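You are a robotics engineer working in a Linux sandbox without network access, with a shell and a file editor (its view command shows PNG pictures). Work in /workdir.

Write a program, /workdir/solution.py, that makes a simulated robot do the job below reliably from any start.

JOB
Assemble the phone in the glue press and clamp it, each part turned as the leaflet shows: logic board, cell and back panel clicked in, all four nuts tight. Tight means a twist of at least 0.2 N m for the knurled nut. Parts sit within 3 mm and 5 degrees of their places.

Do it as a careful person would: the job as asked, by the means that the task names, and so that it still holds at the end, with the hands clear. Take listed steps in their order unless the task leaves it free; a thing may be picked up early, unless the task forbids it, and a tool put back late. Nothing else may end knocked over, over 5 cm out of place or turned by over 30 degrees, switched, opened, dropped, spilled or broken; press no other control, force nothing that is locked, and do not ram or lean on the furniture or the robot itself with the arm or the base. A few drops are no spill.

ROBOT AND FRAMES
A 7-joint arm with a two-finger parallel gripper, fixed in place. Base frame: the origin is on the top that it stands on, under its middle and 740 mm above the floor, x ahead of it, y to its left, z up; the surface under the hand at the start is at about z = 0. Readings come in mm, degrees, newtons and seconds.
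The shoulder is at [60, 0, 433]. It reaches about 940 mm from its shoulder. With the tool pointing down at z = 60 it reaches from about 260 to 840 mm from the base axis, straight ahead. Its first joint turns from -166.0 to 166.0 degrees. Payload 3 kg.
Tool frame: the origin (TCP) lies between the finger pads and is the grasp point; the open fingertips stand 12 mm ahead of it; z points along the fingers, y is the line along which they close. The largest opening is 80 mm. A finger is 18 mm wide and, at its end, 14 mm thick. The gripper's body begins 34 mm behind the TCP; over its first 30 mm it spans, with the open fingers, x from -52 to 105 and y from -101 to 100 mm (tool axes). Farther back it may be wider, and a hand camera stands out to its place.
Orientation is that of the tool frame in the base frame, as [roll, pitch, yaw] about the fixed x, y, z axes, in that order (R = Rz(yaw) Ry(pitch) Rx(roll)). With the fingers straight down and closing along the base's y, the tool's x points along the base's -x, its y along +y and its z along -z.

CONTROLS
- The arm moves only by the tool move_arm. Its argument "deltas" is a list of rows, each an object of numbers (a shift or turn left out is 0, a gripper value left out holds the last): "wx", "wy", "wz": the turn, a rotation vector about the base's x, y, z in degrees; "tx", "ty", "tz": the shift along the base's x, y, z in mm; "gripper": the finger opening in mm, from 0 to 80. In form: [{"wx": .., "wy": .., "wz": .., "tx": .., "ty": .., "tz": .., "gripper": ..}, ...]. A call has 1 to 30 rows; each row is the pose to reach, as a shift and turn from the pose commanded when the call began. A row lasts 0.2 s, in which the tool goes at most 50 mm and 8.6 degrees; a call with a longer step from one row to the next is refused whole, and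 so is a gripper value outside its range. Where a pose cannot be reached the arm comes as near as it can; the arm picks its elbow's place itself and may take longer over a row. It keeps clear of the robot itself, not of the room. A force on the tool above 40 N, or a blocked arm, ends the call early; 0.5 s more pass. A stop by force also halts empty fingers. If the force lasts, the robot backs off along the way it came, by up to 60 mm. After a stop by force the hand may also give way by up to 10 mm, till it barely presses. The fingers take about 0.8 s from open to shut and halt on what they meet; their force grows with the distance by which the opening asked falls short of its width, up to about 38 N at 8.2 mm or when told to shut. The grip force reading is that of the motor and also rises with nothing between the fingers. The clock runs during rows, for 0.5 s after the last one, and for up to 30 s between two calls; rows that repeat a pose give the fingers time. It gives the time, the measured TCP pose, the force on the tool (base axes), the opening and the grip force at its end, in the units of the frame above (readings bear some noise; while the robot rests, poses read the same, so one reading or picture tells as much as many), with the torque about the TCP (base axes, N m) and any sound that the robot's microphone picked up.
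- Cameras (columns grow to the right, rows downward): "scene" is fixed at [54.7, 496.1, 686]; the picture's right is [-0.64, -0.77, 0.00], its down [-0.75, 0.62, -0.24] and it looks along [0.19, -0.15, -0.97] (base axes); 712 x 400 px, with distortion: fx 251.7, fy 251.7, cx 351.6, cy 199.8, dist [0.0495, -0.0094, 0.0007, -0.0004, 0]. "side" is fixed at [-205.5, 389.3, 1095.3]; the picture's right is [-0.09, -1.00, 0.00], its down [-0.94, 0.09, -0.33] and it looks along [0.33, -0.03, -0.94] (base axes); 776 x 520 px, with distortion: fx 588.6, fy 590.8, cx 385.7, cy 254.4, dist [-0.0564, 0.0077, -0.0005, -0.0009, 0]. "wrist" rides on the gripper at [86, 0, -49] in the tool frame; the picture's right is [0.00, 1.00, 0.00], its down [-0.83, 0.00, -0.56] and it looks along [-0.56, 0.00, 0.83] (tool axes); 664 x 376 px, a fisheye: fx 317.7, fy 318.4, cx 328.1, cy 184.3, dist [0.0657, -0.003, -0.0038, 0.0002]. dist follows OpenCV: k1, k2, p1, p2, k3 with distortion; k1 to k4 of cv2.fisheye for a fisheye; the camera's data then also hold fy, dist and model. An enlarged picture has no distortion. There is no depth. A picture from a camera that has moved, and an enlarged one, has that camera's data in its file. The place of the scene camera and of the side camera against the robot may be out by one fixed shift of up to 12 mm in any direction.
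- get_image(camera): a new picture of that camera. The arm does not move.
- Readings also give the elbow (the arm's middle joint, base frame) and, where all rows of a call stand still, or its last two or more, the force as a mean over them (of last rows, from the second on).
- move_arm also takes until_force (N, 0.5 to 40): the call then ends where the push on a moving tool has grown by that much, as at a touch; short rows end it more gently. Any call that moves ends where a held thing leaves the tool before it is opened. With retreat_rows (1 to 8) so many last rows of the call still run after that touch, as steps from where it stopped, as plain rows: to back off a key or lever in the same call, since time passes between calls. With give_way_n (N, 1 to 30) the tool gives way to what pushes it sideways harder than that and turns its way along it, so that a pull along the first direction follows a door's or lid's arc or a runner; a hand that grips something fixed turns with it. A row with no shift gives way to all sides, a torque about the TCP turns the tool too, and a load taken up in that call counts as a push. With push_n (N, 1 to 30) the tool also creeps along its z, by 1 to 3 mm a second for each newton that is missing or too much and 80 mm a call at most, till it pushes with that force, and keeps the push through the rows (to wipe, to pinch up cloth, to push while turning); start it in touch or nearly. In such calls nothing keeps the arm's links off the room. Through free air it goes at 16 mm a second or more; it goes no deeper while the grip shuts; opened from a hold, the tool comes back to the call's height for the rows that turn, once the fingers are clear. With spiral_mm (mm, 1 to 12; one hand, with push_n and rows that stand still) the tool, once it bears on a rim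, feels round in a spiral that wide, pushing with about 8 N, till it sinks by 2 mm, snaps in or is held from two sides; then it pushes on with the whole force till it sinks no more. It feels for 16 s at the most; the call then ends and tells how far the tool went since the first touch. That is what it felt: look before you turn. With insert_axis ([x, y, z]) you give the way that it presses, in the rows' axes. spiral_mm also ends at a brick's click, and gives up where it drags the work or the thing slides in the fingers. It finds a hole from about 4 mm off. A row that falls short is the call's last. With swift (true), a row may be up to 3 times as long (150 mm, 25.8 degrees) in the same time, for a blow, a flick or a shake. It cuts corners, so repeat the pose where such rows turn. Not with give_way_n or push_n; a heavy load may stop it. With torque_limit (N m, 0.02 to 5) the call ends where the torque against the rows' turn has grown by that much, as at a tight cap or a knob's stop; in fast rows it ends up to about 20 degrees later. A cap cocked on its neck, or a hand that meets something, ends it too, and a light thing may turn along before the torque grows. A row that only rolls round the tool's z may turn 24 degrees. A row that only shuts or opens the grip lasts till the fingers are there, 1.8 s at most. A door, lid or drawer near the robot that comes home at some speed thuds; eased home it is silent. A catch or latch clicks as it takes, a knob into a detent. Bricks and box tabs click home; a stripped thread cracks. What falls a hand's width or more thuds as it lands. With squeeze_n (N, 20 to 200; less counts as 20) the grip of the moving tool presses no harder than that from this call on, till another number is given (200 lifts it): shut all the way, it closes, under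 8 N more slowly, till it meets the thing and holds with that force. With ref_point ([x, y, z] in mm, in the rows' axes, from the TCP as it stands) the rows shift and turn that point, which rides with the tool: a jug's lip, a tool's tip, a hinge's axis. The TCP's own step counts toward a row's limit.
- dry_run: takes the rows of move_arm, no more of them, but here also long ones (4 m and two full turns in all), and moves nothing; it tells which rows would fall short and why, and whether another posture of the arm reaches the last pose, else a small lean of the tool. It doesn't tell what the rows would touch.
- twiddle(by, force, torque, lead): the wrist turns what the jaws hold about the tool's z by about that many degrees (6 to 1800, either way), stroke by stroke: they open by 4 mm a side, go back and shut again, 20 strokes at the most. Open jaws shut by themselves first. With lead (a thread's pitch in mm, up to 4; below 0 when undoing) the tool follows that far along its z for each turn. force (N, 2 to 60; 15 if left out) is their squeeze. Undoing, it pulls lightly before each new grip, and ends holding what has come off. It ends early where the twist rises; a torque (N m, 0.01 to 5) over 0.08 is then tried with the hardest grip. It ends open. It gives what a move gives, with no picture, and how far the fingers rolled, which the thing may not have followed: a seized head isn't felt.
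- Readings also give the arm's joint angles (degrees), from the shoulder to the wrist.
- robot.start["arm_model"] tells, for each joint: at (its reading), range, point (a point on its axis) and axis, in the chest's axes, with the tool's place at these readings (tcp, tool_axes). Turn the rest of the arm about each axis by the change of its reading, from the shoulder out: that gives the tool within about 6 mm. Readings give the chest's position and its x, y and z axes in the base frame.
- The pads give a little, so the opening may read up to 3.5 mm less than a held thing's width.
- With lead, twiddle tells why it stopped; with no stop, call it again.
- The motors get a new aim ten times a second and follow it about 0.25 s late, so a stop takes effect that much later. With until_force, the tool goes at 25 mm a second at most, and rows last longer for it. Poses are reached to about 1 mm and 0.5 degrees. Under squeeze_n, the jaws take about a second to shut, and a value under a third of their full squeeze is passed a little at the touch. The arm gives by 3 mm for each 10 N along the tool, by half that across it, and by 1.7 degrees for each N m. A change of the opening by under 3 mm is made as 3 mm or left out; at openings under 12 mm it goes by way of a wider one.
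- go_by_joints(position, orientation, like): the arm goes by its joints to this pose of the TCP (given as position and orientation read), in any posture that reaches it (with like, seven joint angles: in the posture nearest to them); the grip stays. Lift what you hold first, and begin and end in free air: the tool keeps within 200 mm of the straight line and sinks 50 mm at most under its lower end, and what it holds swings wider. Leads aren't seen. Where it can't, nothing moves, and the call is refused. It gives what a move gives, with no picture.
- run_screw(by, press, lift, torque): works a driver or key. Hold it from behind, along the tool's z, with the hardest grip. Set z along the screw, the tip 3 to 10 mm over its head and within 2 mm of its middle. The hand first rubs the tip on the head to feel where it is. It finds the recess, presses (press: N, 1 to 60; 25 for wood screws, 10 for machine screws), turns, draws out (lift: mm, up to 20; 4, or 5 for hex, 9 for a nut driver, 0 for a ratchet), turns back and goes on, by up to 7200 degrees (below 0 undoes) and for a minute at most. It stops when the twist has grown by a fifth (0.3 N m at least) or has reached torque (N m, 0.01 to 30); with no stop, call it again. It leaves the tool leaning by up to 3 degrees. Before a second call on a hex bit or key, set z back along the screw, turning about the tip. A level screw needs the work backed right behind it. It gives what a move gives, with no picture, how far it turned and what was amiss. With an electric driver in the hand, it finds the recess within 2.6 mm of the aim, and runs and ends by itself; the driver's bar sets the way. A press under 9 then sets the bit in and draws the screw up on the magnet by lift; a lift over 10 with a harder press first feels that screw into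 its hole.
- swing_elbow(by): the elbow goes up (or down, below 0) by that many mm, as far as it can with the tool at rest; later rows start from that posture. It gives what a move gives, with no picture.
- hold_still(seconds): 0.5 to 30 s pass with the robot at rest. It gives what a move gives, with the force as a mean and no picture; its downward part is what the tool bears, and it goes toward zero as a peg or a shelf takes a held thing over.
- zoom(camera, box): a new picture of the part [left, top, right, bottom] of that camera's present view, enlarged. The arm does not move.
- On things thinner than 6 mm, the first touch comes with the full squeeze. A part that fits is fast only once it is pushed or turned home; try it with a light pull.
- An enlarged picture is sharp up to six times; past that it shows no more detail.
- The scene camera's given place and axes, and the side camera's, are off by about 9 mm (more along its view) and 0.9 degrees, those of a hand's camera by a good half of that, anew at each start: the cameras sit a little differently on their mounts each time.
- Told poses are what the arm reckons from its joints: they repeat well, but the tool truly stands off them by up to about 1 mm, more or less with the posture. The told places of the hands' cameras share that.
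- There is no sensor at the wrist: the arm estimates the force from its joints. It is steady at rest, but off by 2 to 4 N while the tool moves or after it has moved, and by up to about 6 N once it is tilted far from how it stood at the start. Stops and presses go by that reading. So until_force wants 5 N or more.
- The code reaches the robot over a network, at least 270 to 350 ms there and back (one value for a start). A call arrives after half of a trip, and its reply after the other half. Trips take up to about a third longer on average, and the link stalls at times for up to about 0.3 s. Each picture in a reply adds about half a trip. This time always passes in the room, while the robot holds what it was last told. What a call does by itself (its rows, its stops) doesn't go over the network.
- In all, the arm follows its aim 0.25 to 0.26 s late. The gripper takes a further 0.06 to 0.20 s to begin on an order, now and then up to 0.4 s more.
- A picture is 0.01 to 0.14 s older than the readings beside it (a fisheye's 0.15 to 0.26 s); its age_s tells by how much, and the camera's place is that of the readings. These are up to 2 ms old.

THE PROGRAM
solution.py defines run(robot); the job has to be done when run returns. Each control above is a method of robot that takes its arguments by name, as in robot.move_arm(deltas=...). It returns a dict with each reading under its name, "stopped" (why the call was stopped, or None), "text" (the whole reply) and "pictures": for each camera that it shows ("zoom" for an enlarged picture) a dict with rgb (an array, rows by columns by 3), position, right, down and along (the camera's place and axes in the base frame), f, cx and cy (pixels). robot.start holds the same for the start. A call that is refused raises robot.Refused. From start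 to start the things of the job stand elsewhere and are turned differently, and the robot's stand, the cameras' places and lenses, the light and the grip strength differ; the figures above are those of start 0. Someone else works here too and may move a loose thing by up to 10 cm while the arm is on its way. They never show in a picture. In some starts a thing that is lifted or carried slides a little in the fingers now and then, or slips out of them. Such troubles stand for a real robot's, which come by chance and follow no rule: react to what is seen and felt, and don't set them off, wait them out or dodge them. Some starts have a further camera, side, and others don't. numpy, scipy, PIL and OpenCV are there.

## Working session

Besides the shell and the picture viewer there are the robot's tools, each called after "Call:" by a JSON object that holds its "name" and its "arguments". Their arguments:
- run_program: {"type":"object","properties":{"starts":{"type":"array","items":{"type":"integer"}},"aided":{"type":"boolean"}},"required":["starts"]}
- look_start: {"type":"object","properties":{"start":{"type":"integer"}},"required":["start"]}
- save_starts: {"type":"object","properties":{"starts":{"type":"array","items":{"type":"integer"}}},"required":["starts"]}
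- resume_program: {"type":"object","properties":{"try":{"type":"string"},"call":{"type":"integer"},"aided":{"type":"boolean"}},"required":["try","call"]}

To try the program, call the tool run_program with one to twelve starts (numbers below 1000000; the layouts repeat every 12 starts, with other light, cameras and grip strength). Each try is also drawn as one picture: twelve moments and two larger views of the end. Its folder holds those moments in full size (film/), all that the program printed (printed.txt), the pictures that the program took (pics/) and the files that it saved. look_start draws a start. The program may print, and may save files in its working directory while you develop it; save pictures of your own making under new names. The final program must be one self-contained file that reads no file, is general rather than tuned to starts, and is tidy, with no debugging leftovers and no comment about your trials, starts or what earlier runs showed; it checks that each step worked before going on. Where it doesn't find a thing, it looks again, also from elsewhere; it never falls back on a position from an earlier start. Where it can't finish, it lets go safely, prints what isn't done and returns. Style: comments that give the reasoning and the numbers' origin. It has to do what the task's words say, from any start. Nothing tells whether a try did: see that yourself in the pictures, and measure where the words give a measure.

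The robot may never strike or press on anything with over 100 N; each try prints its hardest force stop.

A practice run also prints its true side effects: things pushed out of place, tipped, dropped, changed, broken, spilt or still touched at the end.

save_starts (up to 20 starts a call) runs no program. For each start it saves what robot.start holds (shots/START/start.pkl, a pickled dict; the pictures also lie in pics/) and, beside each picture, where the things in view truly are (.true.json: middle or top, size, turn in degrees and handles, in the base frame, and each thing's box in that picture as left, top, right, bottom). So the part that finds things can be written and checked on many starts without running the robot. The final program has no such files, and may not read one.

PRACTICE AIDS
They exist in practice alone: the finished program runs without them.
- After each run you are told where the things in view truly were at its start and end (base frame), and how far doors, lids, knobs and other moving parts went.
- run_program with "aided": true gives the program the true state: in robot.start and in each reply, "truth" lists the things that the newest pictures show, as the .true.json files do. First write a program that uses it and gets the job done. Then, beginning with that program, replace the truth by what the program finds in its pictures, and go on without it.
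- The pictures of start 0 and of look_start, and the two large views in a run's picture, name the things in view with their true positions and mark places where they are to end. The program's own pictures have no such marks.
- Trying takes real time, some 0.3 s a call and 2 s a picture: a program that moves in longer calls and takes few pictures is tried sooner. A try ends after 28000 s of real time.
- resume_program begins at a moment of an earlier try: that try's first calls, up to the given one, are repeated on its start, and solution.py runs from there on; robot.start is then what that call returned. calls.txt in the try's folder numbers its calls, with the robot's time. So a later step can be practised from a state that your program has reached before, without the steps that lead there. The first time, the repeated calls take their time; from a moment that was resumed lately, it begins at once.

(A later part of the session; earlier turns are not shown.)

View /workdir/v/all_side0.png

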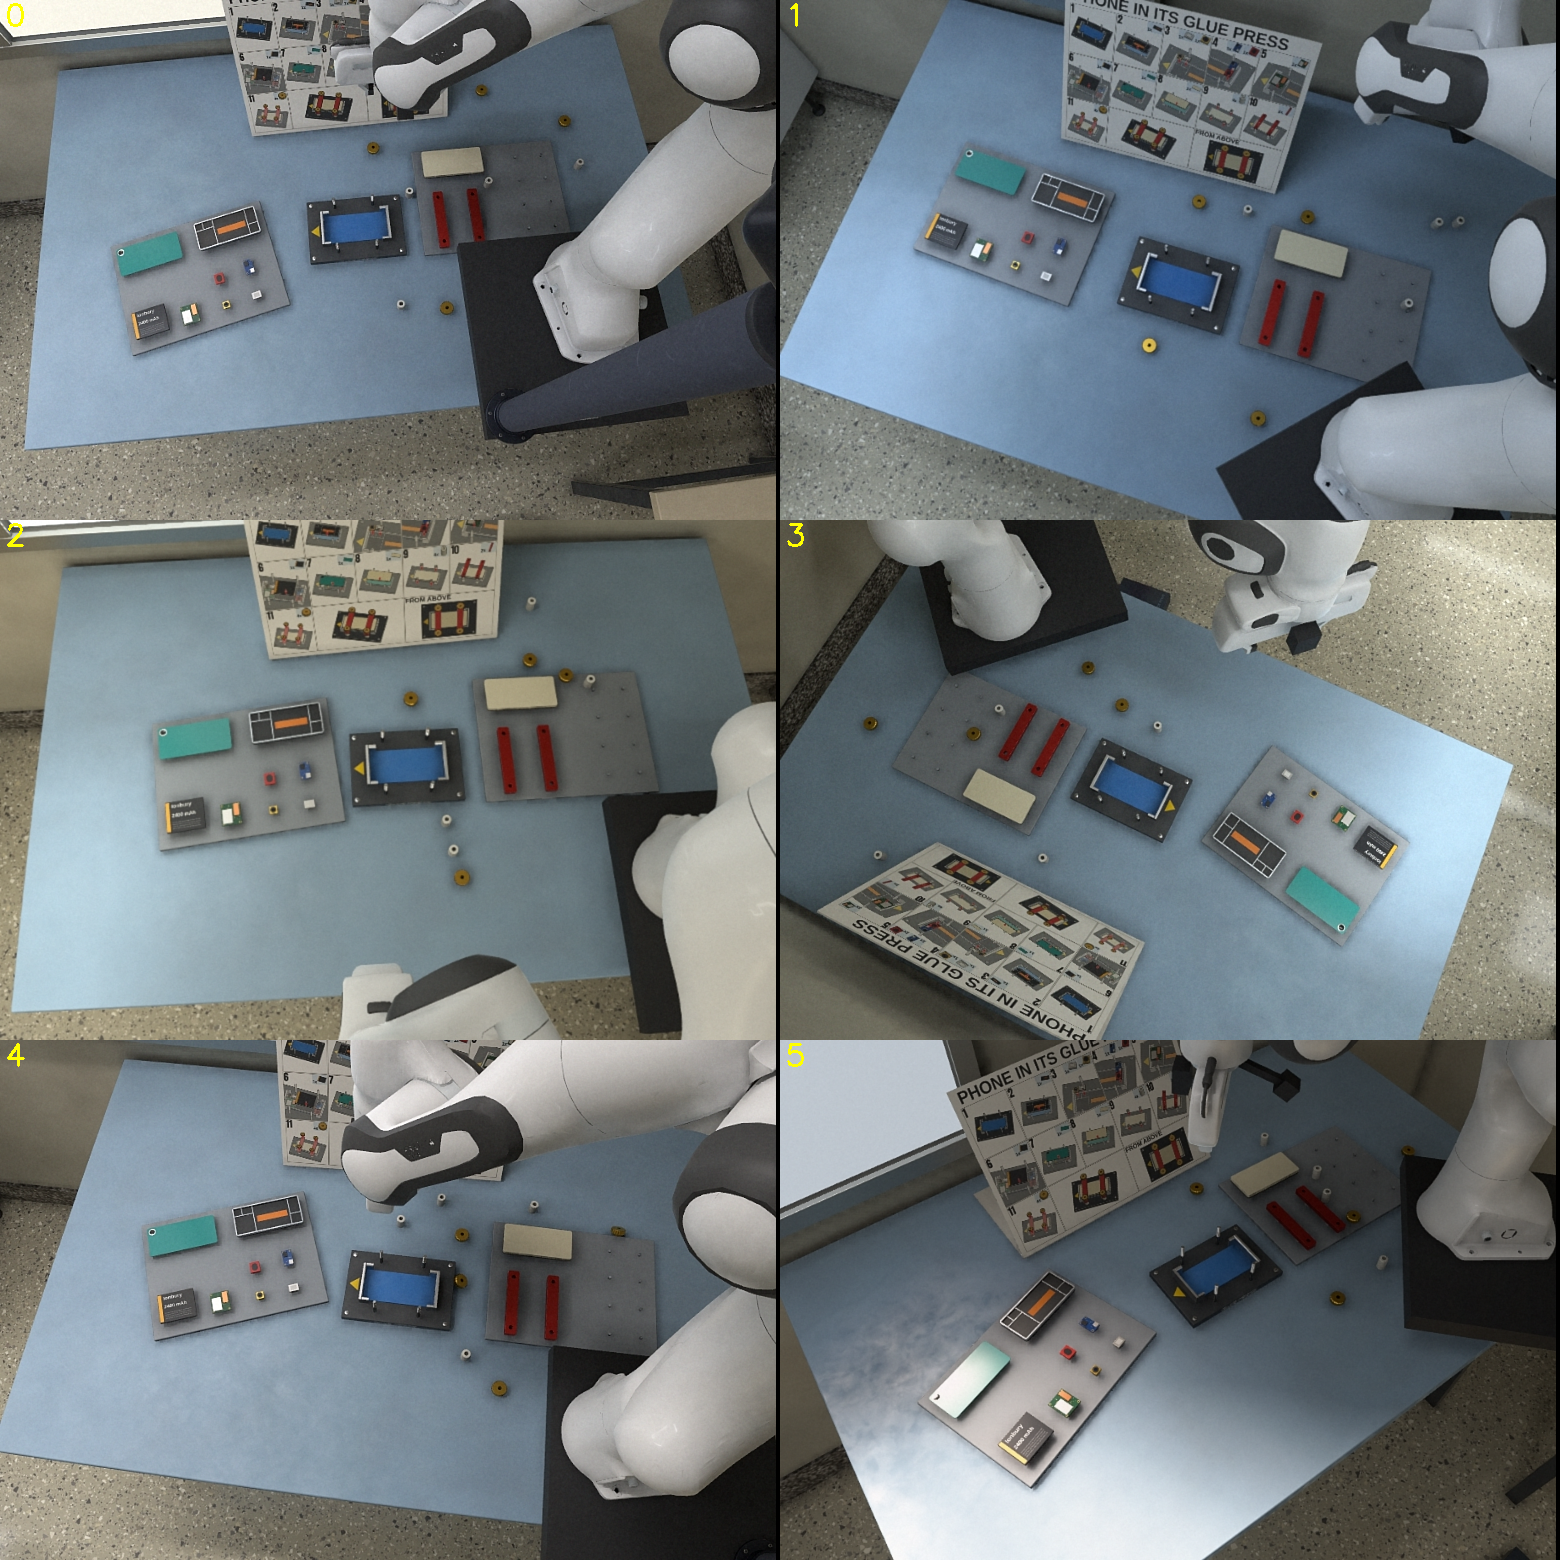

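View /workdir/v/all_scene1.png

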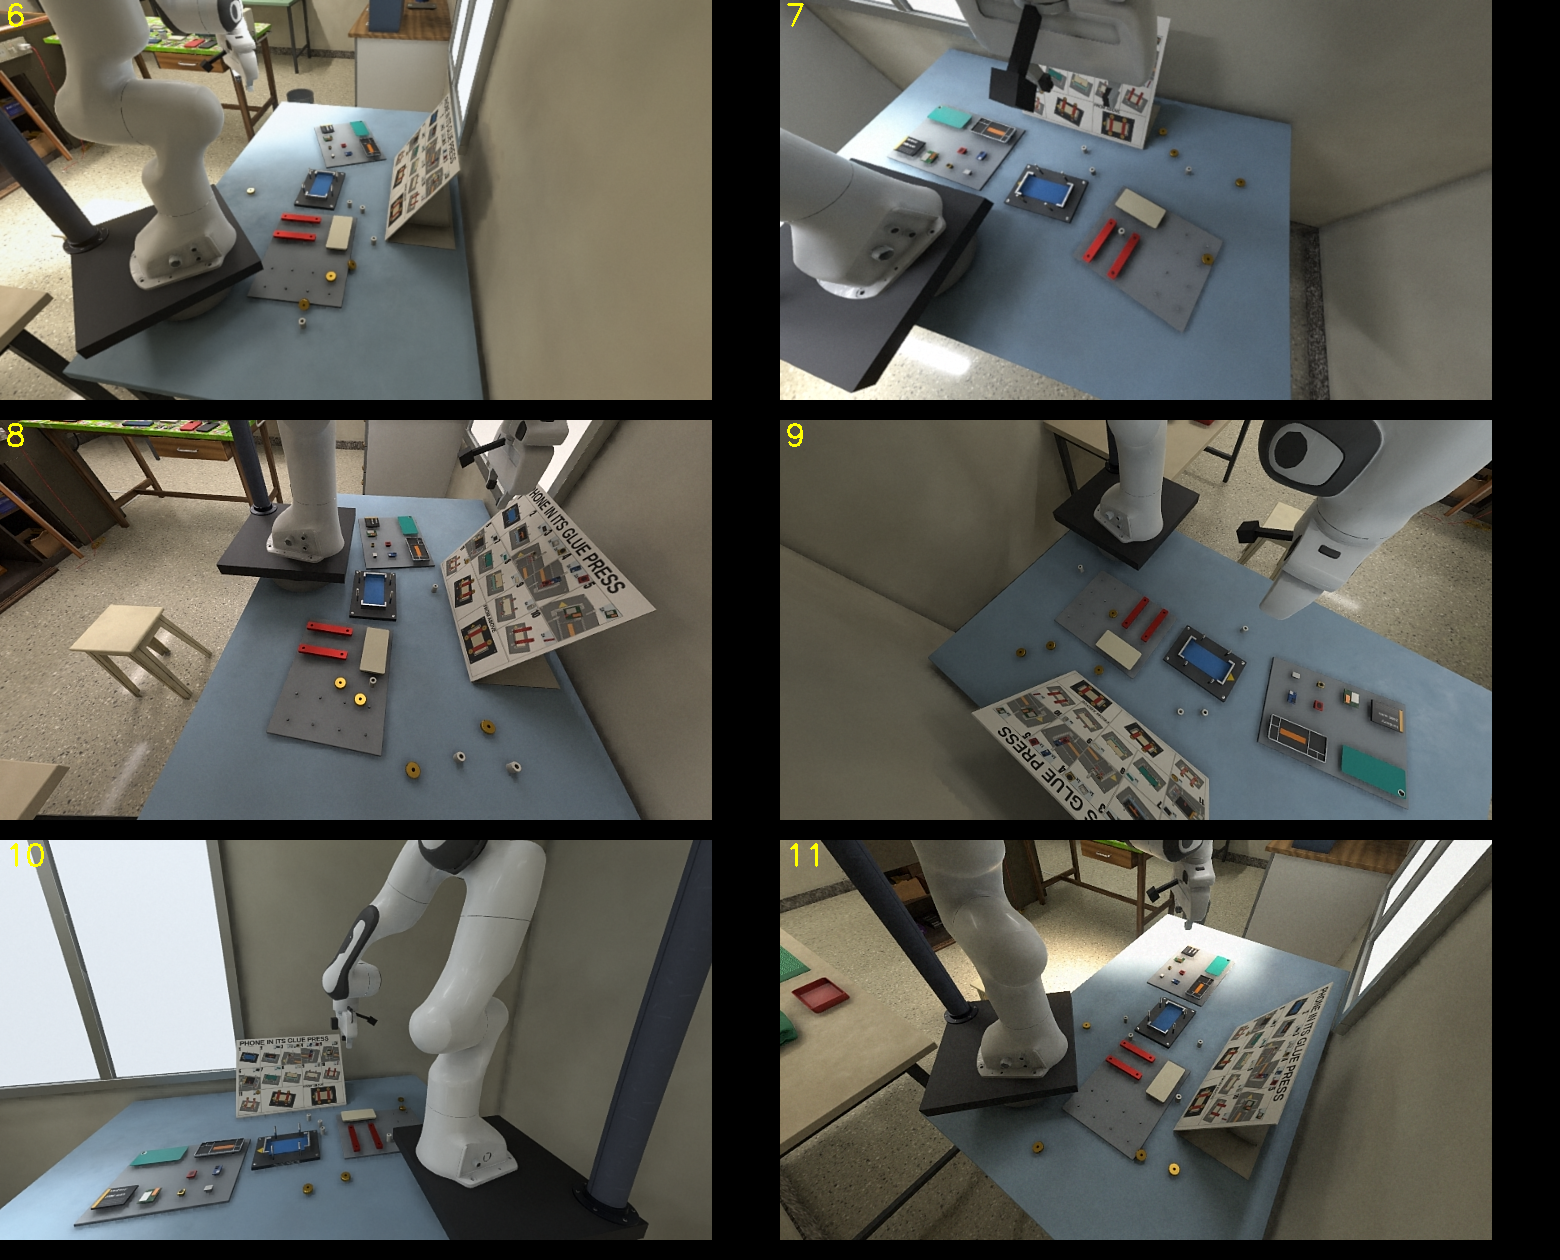

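```bash
cd /workdir; cat > solution.py <<'E'
import numpy as np, cv2
def run(robot):
    def z(cam,box,name):
        r=robot.zoom(camera=cam,box=box)
        p=r['pictures']['zoom']
        print(name,{k:(v if k!='rgb' else v.shape) for k,v in p.items()})
        cv2.imwrite(name+'.png',p['rgb'][:,:,::-1])
        return r
    r=z('side',[275,0,550,200],'leaf')
    print(r['text']); print(list(r.keys()))
    print(robot.start.get('truth'))
    for i,(x,y) in enumerate([(280,5),(370,20),(430,35),(275,55),(360,75),(430,95),(275,95),(350,110),(410,120)]):
        z('side',[x,y,x+110,y+74],'leaf%d'%i)
    z('side',[330,230,470,340],'press')
    z('side',[130,140,350,310],'tray')
E
```

```text
(no output)
```

Call:
{"name": "run_program", "arguments": {"starts": [1], "aided": true}}

```text
start 1: the program ran to its end; ended at 5 s after 12 calls; force stops 0; side effects: none; picture: runs/002_start1/film.png
truly, at the start (base frame, mm): phone chassis middle [682.0, 224.0, 20.0], turned -138.0 degrees; rear camera middle [611.0, 363.0, 18.0], turned -138.0 degrees; buzzer motor middle [567.0, 323.0, 18.0], turned -138.0 degrees; ringer speaker middle [648.0, 322.0, 18.0], turned -138.0 degrees; port board middle [607.0, 278.0, 18.0], turned -138.0 degrees; pressure plate middle [383.0, -114.0, 21.0], turned -135.0 degrees; clamp bar middle [324.0, 2.0, 21.0], turned -135.0 degrees; clamp bar middle [274.0, -48.0, 21.0], turned -135.0 degrees; stop sleeve middle [308.0, -391.0, 12.0], turned -63.0 degrees; stop sleeve middle [324.0, -354.0, 12.0], turned 73.0 degrees; stop sleeve middle [225.0, -216.0, 20.0], turned 83.0 degrees; stop sleeve middle [509.0, -56.0, 12.0], turned 39.0 degrees; logic board middle [667.0, 406.0, 18.0], turned -138.0 degrees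; pouch cell middle [729.0, 448.0, 18.0], turned -138.0 degrees; back panel middle [801.0, 331.0, 17.0], turned -138.0 degrees; knurled nut middle [374.0, 216.0, 7.0], turned 47.0 degrees
truly, at the end (base frame, mm): phone chassis middle [682.0, 224.0, 20.0], turned -138.0 degrees; rear camera middle [611.0, 363.0, 18.0], turned -138.0 degrees; buzzer motor middle [567.0, 323.0, 18.0], turned -138.0 degrees; ringer speaker middle [648.0, 322.0, 18.0], turned -138.0 degrees; port board middle [607.0, 278.0, 18.0], turned -138.0 degrees; pressure plate middle [383.0, -114.0, 21.0], turned -135.0 degrees; clamp bar middle [324.0, 2.0, 21.0], turned -135.0 degrees; clamp bar middle [274.0, -48.0, 21.0], turned -135.0 degrees; stop sleeve middle [308.0, -391.0, 12.0], turned -63.0 degrees; stop sleeve middle [324.0, -354.0, 12.0], turned 73.0 degrees; stop sleeve middle [225.0, -216.0, 20.0], turned 83.0 degrees; stop sleeve middle [509.0, -56.0, 12.0], turned 39.0 degrees; logic board middle [667.0, 406.0, 18.0], turned -138.0 degrees; pouch cell middle [729.0, 448.0, 18.0], turned -138.0 degrees; back panel middle [801.0, 331.0, 17.0], turned -138.0 degrees; knurled nut middle [374.0, 216.0, 7.0], turned 47.0 degrees
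), 'along': array([ 0.2535, -0.1338, -0.958 ]), 'f': 4448.4, 'cx': 113.4, 'cy': 1627.3, 'age_s': 0.02, 'rgb': (519, 776, 3)}
leaf2 {'position': array([ 197. ,  267.5, 1134.5]), 'right': array([-0.4668, -0.8844,  0.    ]), 'down': array([-0.8473,  0.4472, -0.2866]), 'along': array([ 0.2535, -0.1338, -0.958 ]), 'f': 4433.3, 'cx': -302.4, 'cy': 1520.2, 'age_s': 0.049, 'rgb': (519, 776, 3)}
leaf3 {'position': array([ 197. ,  267.5, 1134.5]), 'right': array([-0.4668, -0.8844,  0.    ]), 'down': array([-0.8473,  0.4472, -0.2866]), 'along': array([ 0.2535, -0.1338, -0.958 ]), 'f': 4473.8, 'cx': 777.0, 'cy': 1389.5, 'age_s': 0.034, 'rgb': (519, 776, 3)}
leaf4 {'position': array([ 197. ,  267.5, 1134.5]), 'right': array([-0.4668, -0.8844,  0.    ]), 'down': array([-0.8473,  0.4472, -0.2866]), 'along': array([ 0.2535, -0.1338, -0.958 ]), 'f': 4489.1, 'cx': 182.0, 'cy': 1252.8, 'age_s': 0.029, 'rgb': (519, 776, 3)}
leaf5 {'position': array([ 197. ,  267.5, 1134.5]), 'right': array([-0.4668, -0.8844,  0.    ]), 'down': array([-0.8473,  0.4472, -0.2866]), 'along': array([ 0.2535, -0.1338, -0.958 ]), 'f': 4473.8, 'cx': -306.6, 'cy': 1111.1, 'age_s': 0.048, 'rgb': (519, 776, 3)}
leaf6 {'position': array([ 197. ,  267.5, 1134.5]), 'right': array([-0.4668, -0.8844,  0.    ]), 'down': array([-0.8473,  0.4472, -0.2866]), 'along': array([ 0.2535, -0.1338, -0.958 ]), 'f': 4494.2, 'cx': 778.2, 'cy': 1113.8, 'age_s': 0.043, 'rgb': (519, 776, 3)}
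leaf7 {'position': array([ 197. ,  267.5, 1134.5]), 'right': array([-0.4668, -0.8844,  0.    ]), 'down': array([-0.8473,  0.4472, -0.2866]), 'along': array([ 0.2535, -0.1338, -0.958 ]), 'f': 4504.6, 'cx': 252.2, 'cy': 1010.2, 'age_s': 0.028, 'rgb': (519, 776, 3)}
leaf8 {'position': array([ 197. ,  267.5, 1134.5]), 'right': array([-0.4668, -0.8844,  0.    ]), 'down': array([-0.8473,  0.4472, -0.2866]), 'along': array([ 0.2535, -0.1338, -0.958 ]), 'f': 4494.2, 'cx': -168.1, 'cy': 939.4, 'age_s': 0.023, 'rgb': (519, 776, 3)}
press {'position': array([ 197. ,  267.5, 1134.5]), 'right': array([-0.4668, -0.8844,  0.    ]), 'down': array([-0.8473,  0.4472, -0.2866]), 'along': array([ 0.2535, -0.1338, -0.958 ]), 'f': 3043.8, 'cx': 319.8, 'cy': 115.2, 'age_s': 0.042, 'rgb': (519, 776, 3)}
tray {'position': array([ 197. ,  267.5, 1134.5]), 'right': array([-0.4668, -0.8844,  0.    ]), 'down': array([-0.8473,  0.4472, -0.2866]), 'along': array([ 0.2535, -0.1338, -0.958 ]), 'f': 1955.9, 'cx': 834.2, 'cy': 349.5, 'age_s': 0.037, 'rgb': (519, 776, 3)}
```

```bash
cd /workdir; ls runs/002_start1 runs/002_start1/*/; head -c 2500 runs/002_start1/printed.txt; cat runs/002_start1/calls.txt
```

```text
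runs/002_start1:
calls.txt
film
film.png
leaf.png
leaf0.png
leaf1.png
leaf2.png
leaf3.png
leaf4.png
leaf5.png
leaf6.png
leaf7.png
leaf8.png
pics
press.png
printed.txt
solution.py
tray.png

runs/002_start1/film/:
00_0s.png
01_0s.png
02_0s.png
03_5s.png
04_5s.png
05_5s.png
06_5s.png
07_5s.png
08_5s.png
09_5s.png
10_5s.png
11_5s.png

runs/002_start1/pics/:
000_scene.json
000_scene.png
000_side.json
000_side.png
000_wrist.json
000_wrist.png
001_zoom.json
001_zoom.png
002_zoom.json
002_zoom.png
003_zoom.json
003_zoom.png
004_zoom.json
004_zoom.png
005_zoom.json
005_zoom.png
006_zoom.json
006_zoom.png
007_zoom.json
007_zoom.png
008_zoom.json
008_zoom.png
009_zoom.json
009_zoom.png
010_zoom.json
010_zoom.png
011_zoom.json
011_zoom.png
012_zoom.json
012_zoom.png
leaf {'position': array([ 197. ,  267.5, 1134.5]), 'right': array([-0.4668, -0.8844,  0.    ]), 'down': array([-0.8473,  0.4472, -0.2866]), 'along': array([ 0.2535, -0.1338, -0.958 ]), 'f': 1652.7, 'cx': 317.4, 'cy': 658.5, 'age_s': 0.05, 'rgb': (519, 776, 3)}
2.57 times; it has an f, cx and cy of its own
['stopped', 'text', '2.57 times; it has an f, cx and cy of its own', 'truth', 'pictures']
[{'name': 'phone chassis', 'centre': [682.0, 224.0, 20.0], 'size': [124.0, 58.0, 8.0], 'yaw': -138.0, 'tilt': 0, 'foot_top_z': [16.0, 24.0]}, {'name': 'rear camera', 'centre': [611.0, 363.0, 18.0], 'size': [13.0, 13.0, 5.0], 'yaw': -138.0, 'tilt': 0, 'foot_top_z': [16.0, 21.0]}, {'name': 'buzzer motor', 'centre': [567.0, 323.0, 18.0], 'size': [17.0, 13.0, 4.0], 'yaw': -138.0, 'tilt': 0, 'foot_top_z': [16.0, 20.0]}, {'name': 'ringer speaker', 'centre': [648.0, 322.0, 18.0], 'size': [17.0, 20.0, 5.0], 'yaw': -138.0, 'tilt': 0, 'foot_top_z': [16.0, 21.0]}, {'name': 'port board', 'centre': [607.0, 278.0, 18.0], 'size': [17.0, 30.0, 4.0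], 'yaw': -138.0, 'tilt': 0, 'foot_top_z': [16.0, 20.0]}, {'name': 'pressure plate', 'centre': [383.0, -114.0, 21.0], 'size': [123.0, 57.0, 10.0], 'yaw': -135.0, 'tilt': 0, 'foot_top_z': [16.0, 26.0]}, {'name': 'clamp bar', 'centre': [324.0, 2.0, 21.0], 'size': [20.0, 118.0, 10.0], 'yaw': -135.0, 'tilt': 0, 'foot_top_z': [16.0, 26.0]}, {'name': 'clamp bar', 'centre': [274.0, -48.0, 21.0], 'size': [20.0, 118.0, 10.0], 'yaw': -135.0, 'tilt': 0, 'foot_top_z': [16.0, 26.0]}, {'name': 'stop sleeve', 'centre': [308.0, -391.0, 12.0], 'size': [15.0, 15.0, 23.0], 'yaw': -63.0, 'tilt': 0, 'foot_top_z': [0.0, 23.0]}, {'name': 'stop sleeve', 'centre': [324.0, -354.0, 12.0], 'size': [15.0, 15.0, 23.0], 'yaw': 73.0, 'tilt': 0, 'foot_top_z': [0.0, 23.0]}, {'name': 'stop sleeve', 'centre': [225.0, -216.0, 20.0], 'size': [15.0, 15.0, 23.0], 'yaw': 83.0, 'tilt': 0, 'foot_top_z': [8.0, 31.0]}, {'name': 'stop sleeve', 'centre': [509.0, -56.0, 12.0], 'size': [15.0, 15.0, 23.0], 'yaw': 39.0, 'tilt': 0, 'foot_top_z': [0.0, 23.0]}, {'name': 'logic board', 'centre': [667.0, 406.0, 18.0], 'size': [33.0, 37.0, 4.0], 'yaw': -138.0, 'tilt': 0, 'foot_top_z': [16.0, 20.0]}, {'name': 'pouch cell', 'centre': [729.0, 448.0, 18.0], 'size': [63.0, 53.0, 5.0], 'yaw': -138.0, 'tilt': 0, 'foot_top_z': [16.0, 21.0]}, {'name': 'back panel', 'centre': [801.0, 331.0, 17.0], 'size': [124.0, 58.0, 2.0], 'yaw': -138.0, 'tilt': 0, 'foot_top_z': [16.0, 18.0]}, {'name': 'knurled nut', 'ce1 0.2 s zoom
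2 0.6 s zoom
3 1.1 s zoom
4 1.6 s zoom
5 2.0 s zoom
6 2.5 s zoom
7 2.9 s zoom
8 3.4 s zoom
9 3.8 s zoom
10 4.3 s zoom
11 4.7 s zoom
12 5.2 s zoom
```

View /workdir/runs/002_start1/leaf.png

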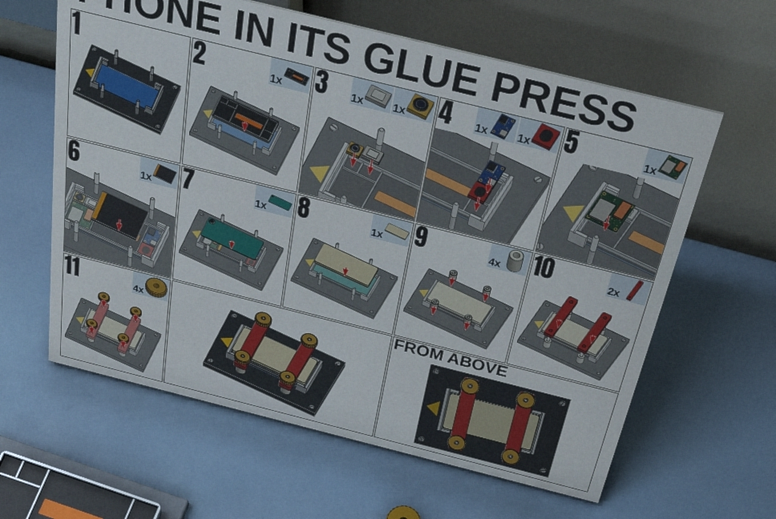

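```bash
cd /workdir; python3 -c "
import cv2,numpy as np
L=[cv2.imread(f'runs/002_start1/{n}.png') for n in ['leaf0','leaf1','leaf2','leaf3','press','tray']]
L=[cv2.convertScaleAbs(i,alpha=1.5) if k<4 else i for k,i in enumerate(L)]
cv2.imwrite('v/a.png',np.vstack([np.hstack(L[i:i+2]) for i in (0,2,4)]))"
```

```text
(no output)
```

View /workdir/v/a.png

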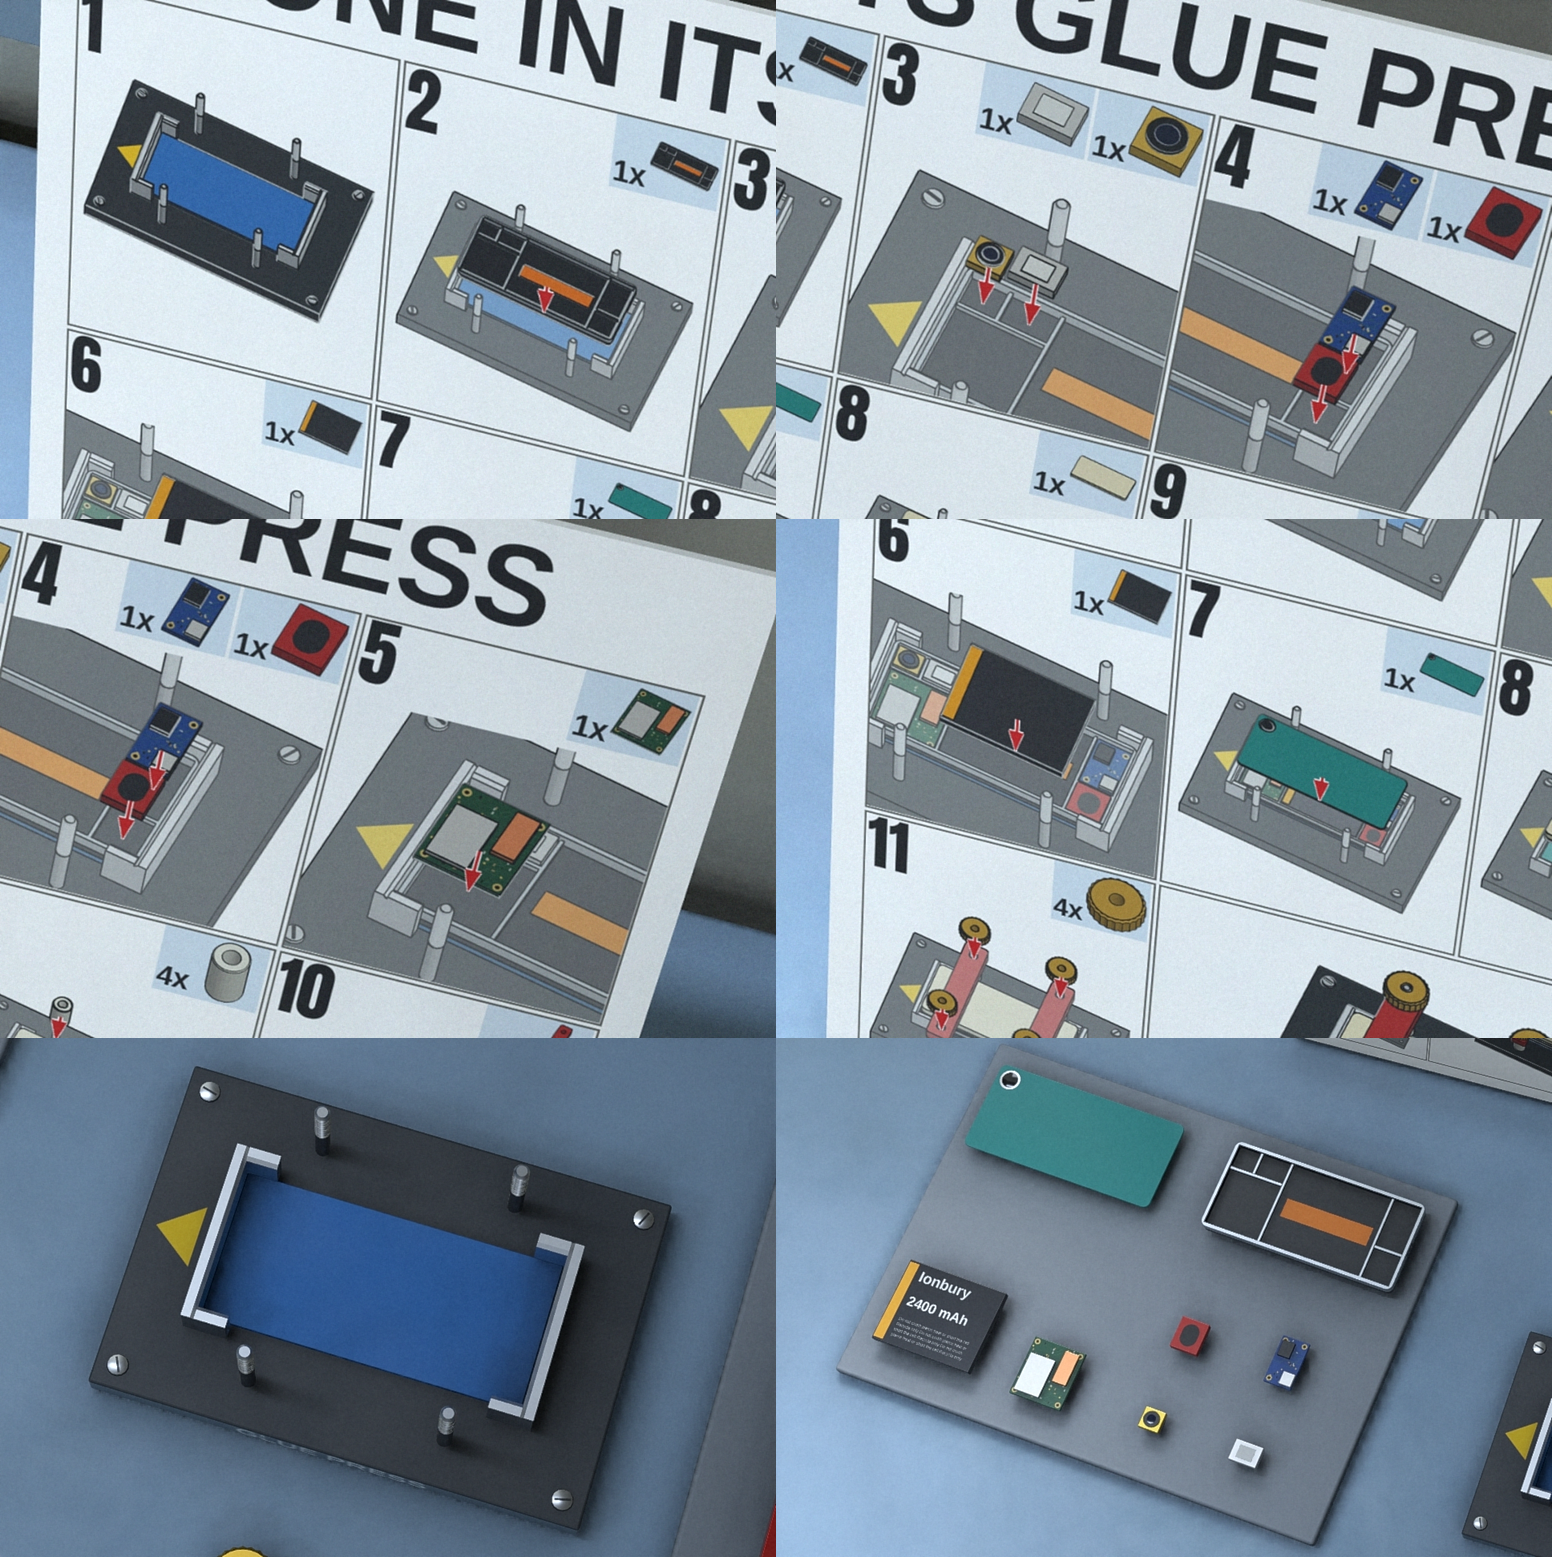

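```bash
cd /workdir; python3 -c "
import pickle, json, numpy as np, cv2
for s in range(12):
    d=pickle.load(open(f'shots/{s}/start.pkl','rb'))
    m=d['arm_model']; sh=np.array(d['chest position'])+np.array(d['chest axes']).T@m['point'][0]
    T={}
    for c in d['pictures']:
        for t in json.load(open(f'shots/{s}/pics/000_{c}.true.json'))['things']: T[(t['name'],tuple(t['centre']))]=t
    r=sorted((round(float(np.hypot(t['centre'][0]-sh[0],t['centre'][1]-sh[1]))),t['name']) for t in T.values())
    print(s,d['chest position'],d['chest axes'][0],m['point'][0],d['joint angles'],r[:3],r[-3:])
    print('   ',m['range'], d['pictures']['wrist']['dist'])
"

```

```text
0 [0.0, -0.1, 432.9] [1.0, 0.0, 0.0] [60.0, 0.0, 0.0] [43.2, -2.1, 1.1, 148.4, 0.1, 33.6, 44.2] [(232, 'clamp bar'), (241, 'knurled nut'), (269, 'stop sleeve')] [(729, 'logic board'), (803, 'pouch cell'), (824, 'back panel')]
    [[-164.0, 164.0], [-99.0, 99.0], [-164.0, 164.0], [6.0, 174.0], [-164.0, 164.0], [-33.0, 179.0], [-209.0, 119.0]] [ 0.0657 -0.003  -0.0038  0.0002]
1 [-0.0, -0.1, 433.1] [1.0, 0.0004, 0.0] [60.0, 0.0, 0.0] [-32.8, 2.7, -0.5, 138.5, 0.0, 38.8, -33.4] [(219, 'clamp bar'), (264, 'clamp bar'), (272, 'stop sleeve')] [(730, 'logic board'), (805, 'pouch cell'), (812, 'back panel')]
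    [[-164.0, 164.0], [-99.0, 99.0], [-164.0, 164.0], [6.0, 174.0], [-164.0, 164.0], [-33.0, 179.0], [-209.0, 119.0]] [ 0.0657 -0.003  -0.0038  0.0002]
2 [-0.1, -0.0, 433.0] [1.0, -0.0002, 0.0] [60.0, 0.0, 0.0] [25.0, 1.1, 0.0, 134.3, 0.0, 44.6, 25.0] [(273, 'clamp bar'), (317, 'clamp bar'), (334, 'stop sleeve')] [(704, 'logic board'), (779, 'pouch cell'), (809, 'back panel')]
    [[-164.0, 164.0], [-99.0, 99.0], [-164.0, 164.0], [6.0, 174.0], [-164.0, 164.0], [-33.0, 179.0], [-209.0, 119.0]] [ 0.0657 -0.003  -0.0038  0.0002]
3 [-0.1, 0.1, 432.9] [1.0, 0.0, 0.0] [60.0, 0.0, 0.0] [47.0, -3.3, 0.7, 132.8, 0.1, 50.4, 47.6] [(175, 'stop sleeve'), (219, 'clamp bar'), (264, 'clamp bar')] [(735, 'logic board'), (785, 'back panel'), (809, 'pouch cell')]
    [[-164.0, 164.0], [-99.0, 99.0], [-164.0, 164.0], [6.0, 174.0], [-164.0, 164.0], [-33.0, 179.0], [-209.0, 119.0]] [ 0.0657 -0.003  -0.0038  0.0002]
4 [-0.0, -0.1, 433.0] [1.0, -0.0002, 0.0] [60.0, 0.0, 0.0] [-37.8, 3.4, -2.1, 140.2, 0.2, 36.6, -40.0] [(170, 'knurled nut'), (236, 'clamp bar'), (247, 'stop sleeve')] [(687, 'phone chassis'), (737, 'pouch cell'), (798, 'back panel')]
    [[-164.0, 164.0], [-99.0, 99.0], [-164.0, 164.0], [6.0, 174.0], [-164.0, 164.0], [-33.0, 179.0], [-209.0, 119.0]] [ 0.0657 -0.003  -0.0038  0.0002]
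5 [-0.1, -0.1, 433.1] [1.0, 0.0, 0.0] [60.0, 0.0, 0.0] [11.7, -11.3, 1.6, 148.9, 0.4, 42.3, 12.9] [(116, 'stop sleeve'), (224, 'clamp bar'), (225, 'knurled nut')] [(707, 'phone chassis'), (775, 'pouch cell'), (828, 'back panel')]
    [[-164.0, 164.0], [-99.0, 99.0], [-164.0, 164.0], [6.0, 174.0], [-164.0, 164.0], [-33.0, 179.0], [-209.0, 119.0]] [ 0.0657 -0.003  -0.0038  0.0002]
6 [-0.1, 0.0, 433.1] [1.0, 0.0004, 0.0] [60.0, 0.0, 0.0] [53.2, 1.0, 0.1, 138.9, 0.0, 40.1, 53.3] [(212, 'clamp bar'), (258, 'clamp bar'), (291, 'stop sleeve')] [(697, 'phone chassis'), (746, 'pouch cell'), (808, 'back panel')]
    [[-164.0, 164.0], [-99.0, 99.0], [-164.0, 164.0], [6.0, 174.0], [-164.0, 164.0], [-33.0, 179.0], [-209.0, 119.0]] [ 0.0657 -0.003  -0.0038  0.0002]
7 [0.1, -0.0, 433.1] [1.0, 0.0, 0.0] [60.0, 0.0, 0.0] [-58.9, -14.6, -0.2, 150.6, -0.1, 43.9, -59.0] [(161, 'buzzer motor'), (185, 'rear camera'), (220, 'port board')] [(500, 'pressure plate'), (660, 'stop sleeve'), (791, 'knurled nut')]
    [[-164.0, 164.0], [-99.0, 99.0], [-164.0, 164.0], [6.0, 174.0], [-164.0, 164.0], [-33.0, 179.0], [-209.0, 119.0]] [ 0.0657 -0.003  -0.0038  0.0002]
8 [-0.0, 0.1, 433.0] [1.0, 0.0, 0.0] [60.0, 0.0, 0.0] [14.0, -4.4, -15.9, 151.3, -2.2, 33.0, 0.0] [(181, 'buzzer motor'), (205, 'rear camera'), (240, 'port board')] [(601, 'knurled nut'), (619, 'stop sleeve'), (679, 'stop sleeve')]
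    [[-164.0, 164.0], [-99.0, 99.0], [-164.0, 164.0], [6.0, 174.0], [-164.0, 164.0], [-33.0, 179.0], [-209.0, 119.0]] [ 0.0657 -0.003  -0.0038  0.0002]
9 [0.1, -0.1, 433.0] [1.0, -0.0002, 0.0] [60.0, 0.0, 0.0] [26.8, -12.6, -47.3, 149.2, -14.5, 40.3, -8.7] [(224, 'stop sleeve'), (273, 'clamp bar'), (317, 'clamp bar')] [(732, 'logic board'), (805, 'pouch cell'), (840, 'back panel')]
    [[-164.0, 164.0], [-99.0, 99.0], [-164.0, 164.0], [6.0, 174.0], [-164.0, 164.0], [-33.0, 179.0], [-209.0, 119.0]] [ 0.0657 -0.003  -0.0038  0.0002]
10 [-0.1, 0.1, 433.0] [1.0, -0.0002, 0.0] [60.0, 0.0, 0.0] [-64.6, -10.8, 0.0, 152.7, 0.0, 38.1, -64.6] [(208, 'stop sleeve'), (243, 'clamp bar'), (249, 'knurled nut')] [(713, 'logic board'), (789, 'pouch cell'), (793, 'back panel')]
    [[-164.0, 164.0], [-99.0, 99.0], [-164.0, 164.0], [6.0, 174.0], [-164.0, 164.0], [-33.0, 179.0], [-209.0, 119.0]] [ 0.0657 -0.003  -0.0038  0.0002]
11 [-0.0, 0.1, 433.0] [1.0, 0.0004, 0.0] [60.0, 0.0, 0.0] [29.8, 4.7, -0.1, 135.2, 0.0, 40.2, 29.6] [(219, 'clamp bar'), (262, 'stop sleeve'), (264, 'clamp bar')] [(678, 'logic board'), (753, 'pouch cell'), (754, 'back panel')]
    [[-164.0, 164.0], [-99.0, 99.0], [-164.0, 164.0], [6.0, 174.0], [-164.0, 164.0], [-33.0, 179.0], [-209.0, 119.0]] [ 0.0657 -0.003  -0.0038  0.0002]
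```

Call:
{"name": "look_start", "arguments": {"start": 9}}

```text
time: 0.0
position: [464.0, -142.1, 305.5]
orientation: [-179.9, 0.0, -180.0]
ft_force: [0.0, 0.0, 0.0]
wrist_torque: [0.0, 0.0, 0.0]
finger_gap: 80.1
grasp_force: 0.0
joint angles: [26.8, -12.6, -47.3, 149.2, -14.5, 40.3, -8.7]
elbow: [73.8, -61.0, 754.1]
chest position: [0.1, -0.1, 433.0]
chest axes: [[1.0, -0.0002, 0.0], [0.0002, 1.0, 0.0], [0.0, 0.0, 1.0]]
pictures: runs/003_start9/pics/000_scene.png, runs/003_start9/pics/000_wrist.png, runs/003_start9/pics/000_side.png
```

View /workdir/runs/003_start9/pics/000_side.png

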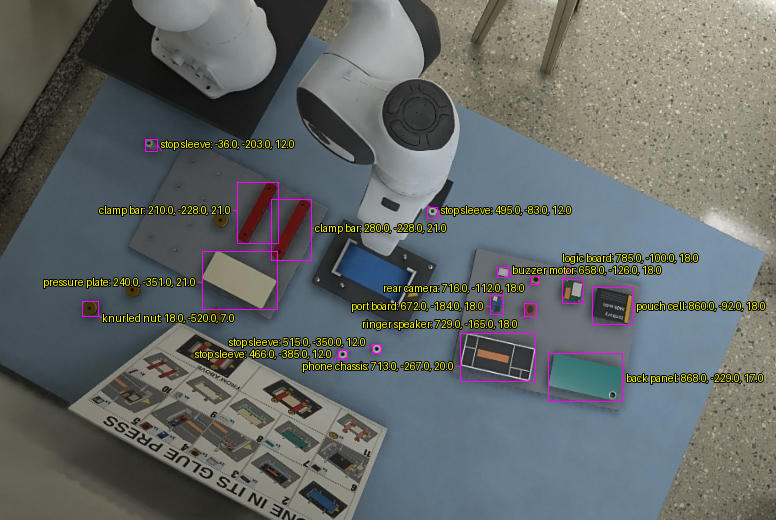

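```bash
cd /workdir; python3 -c "
import cv2,numpy as np
L=[cv2.imread(f'shots/{s}/pics/000_side.png') for s in range(6,12)]
for s,i in enumerate(L): cv2.putText(i,str(s+6),(5,25),0,1,(0,255,255),2)
cv2.imwrite('v/a.png',np.vstack([np.hstack(L[i:i+2]) for i in (0,2,4)]))"
```

```text
(no output)
```

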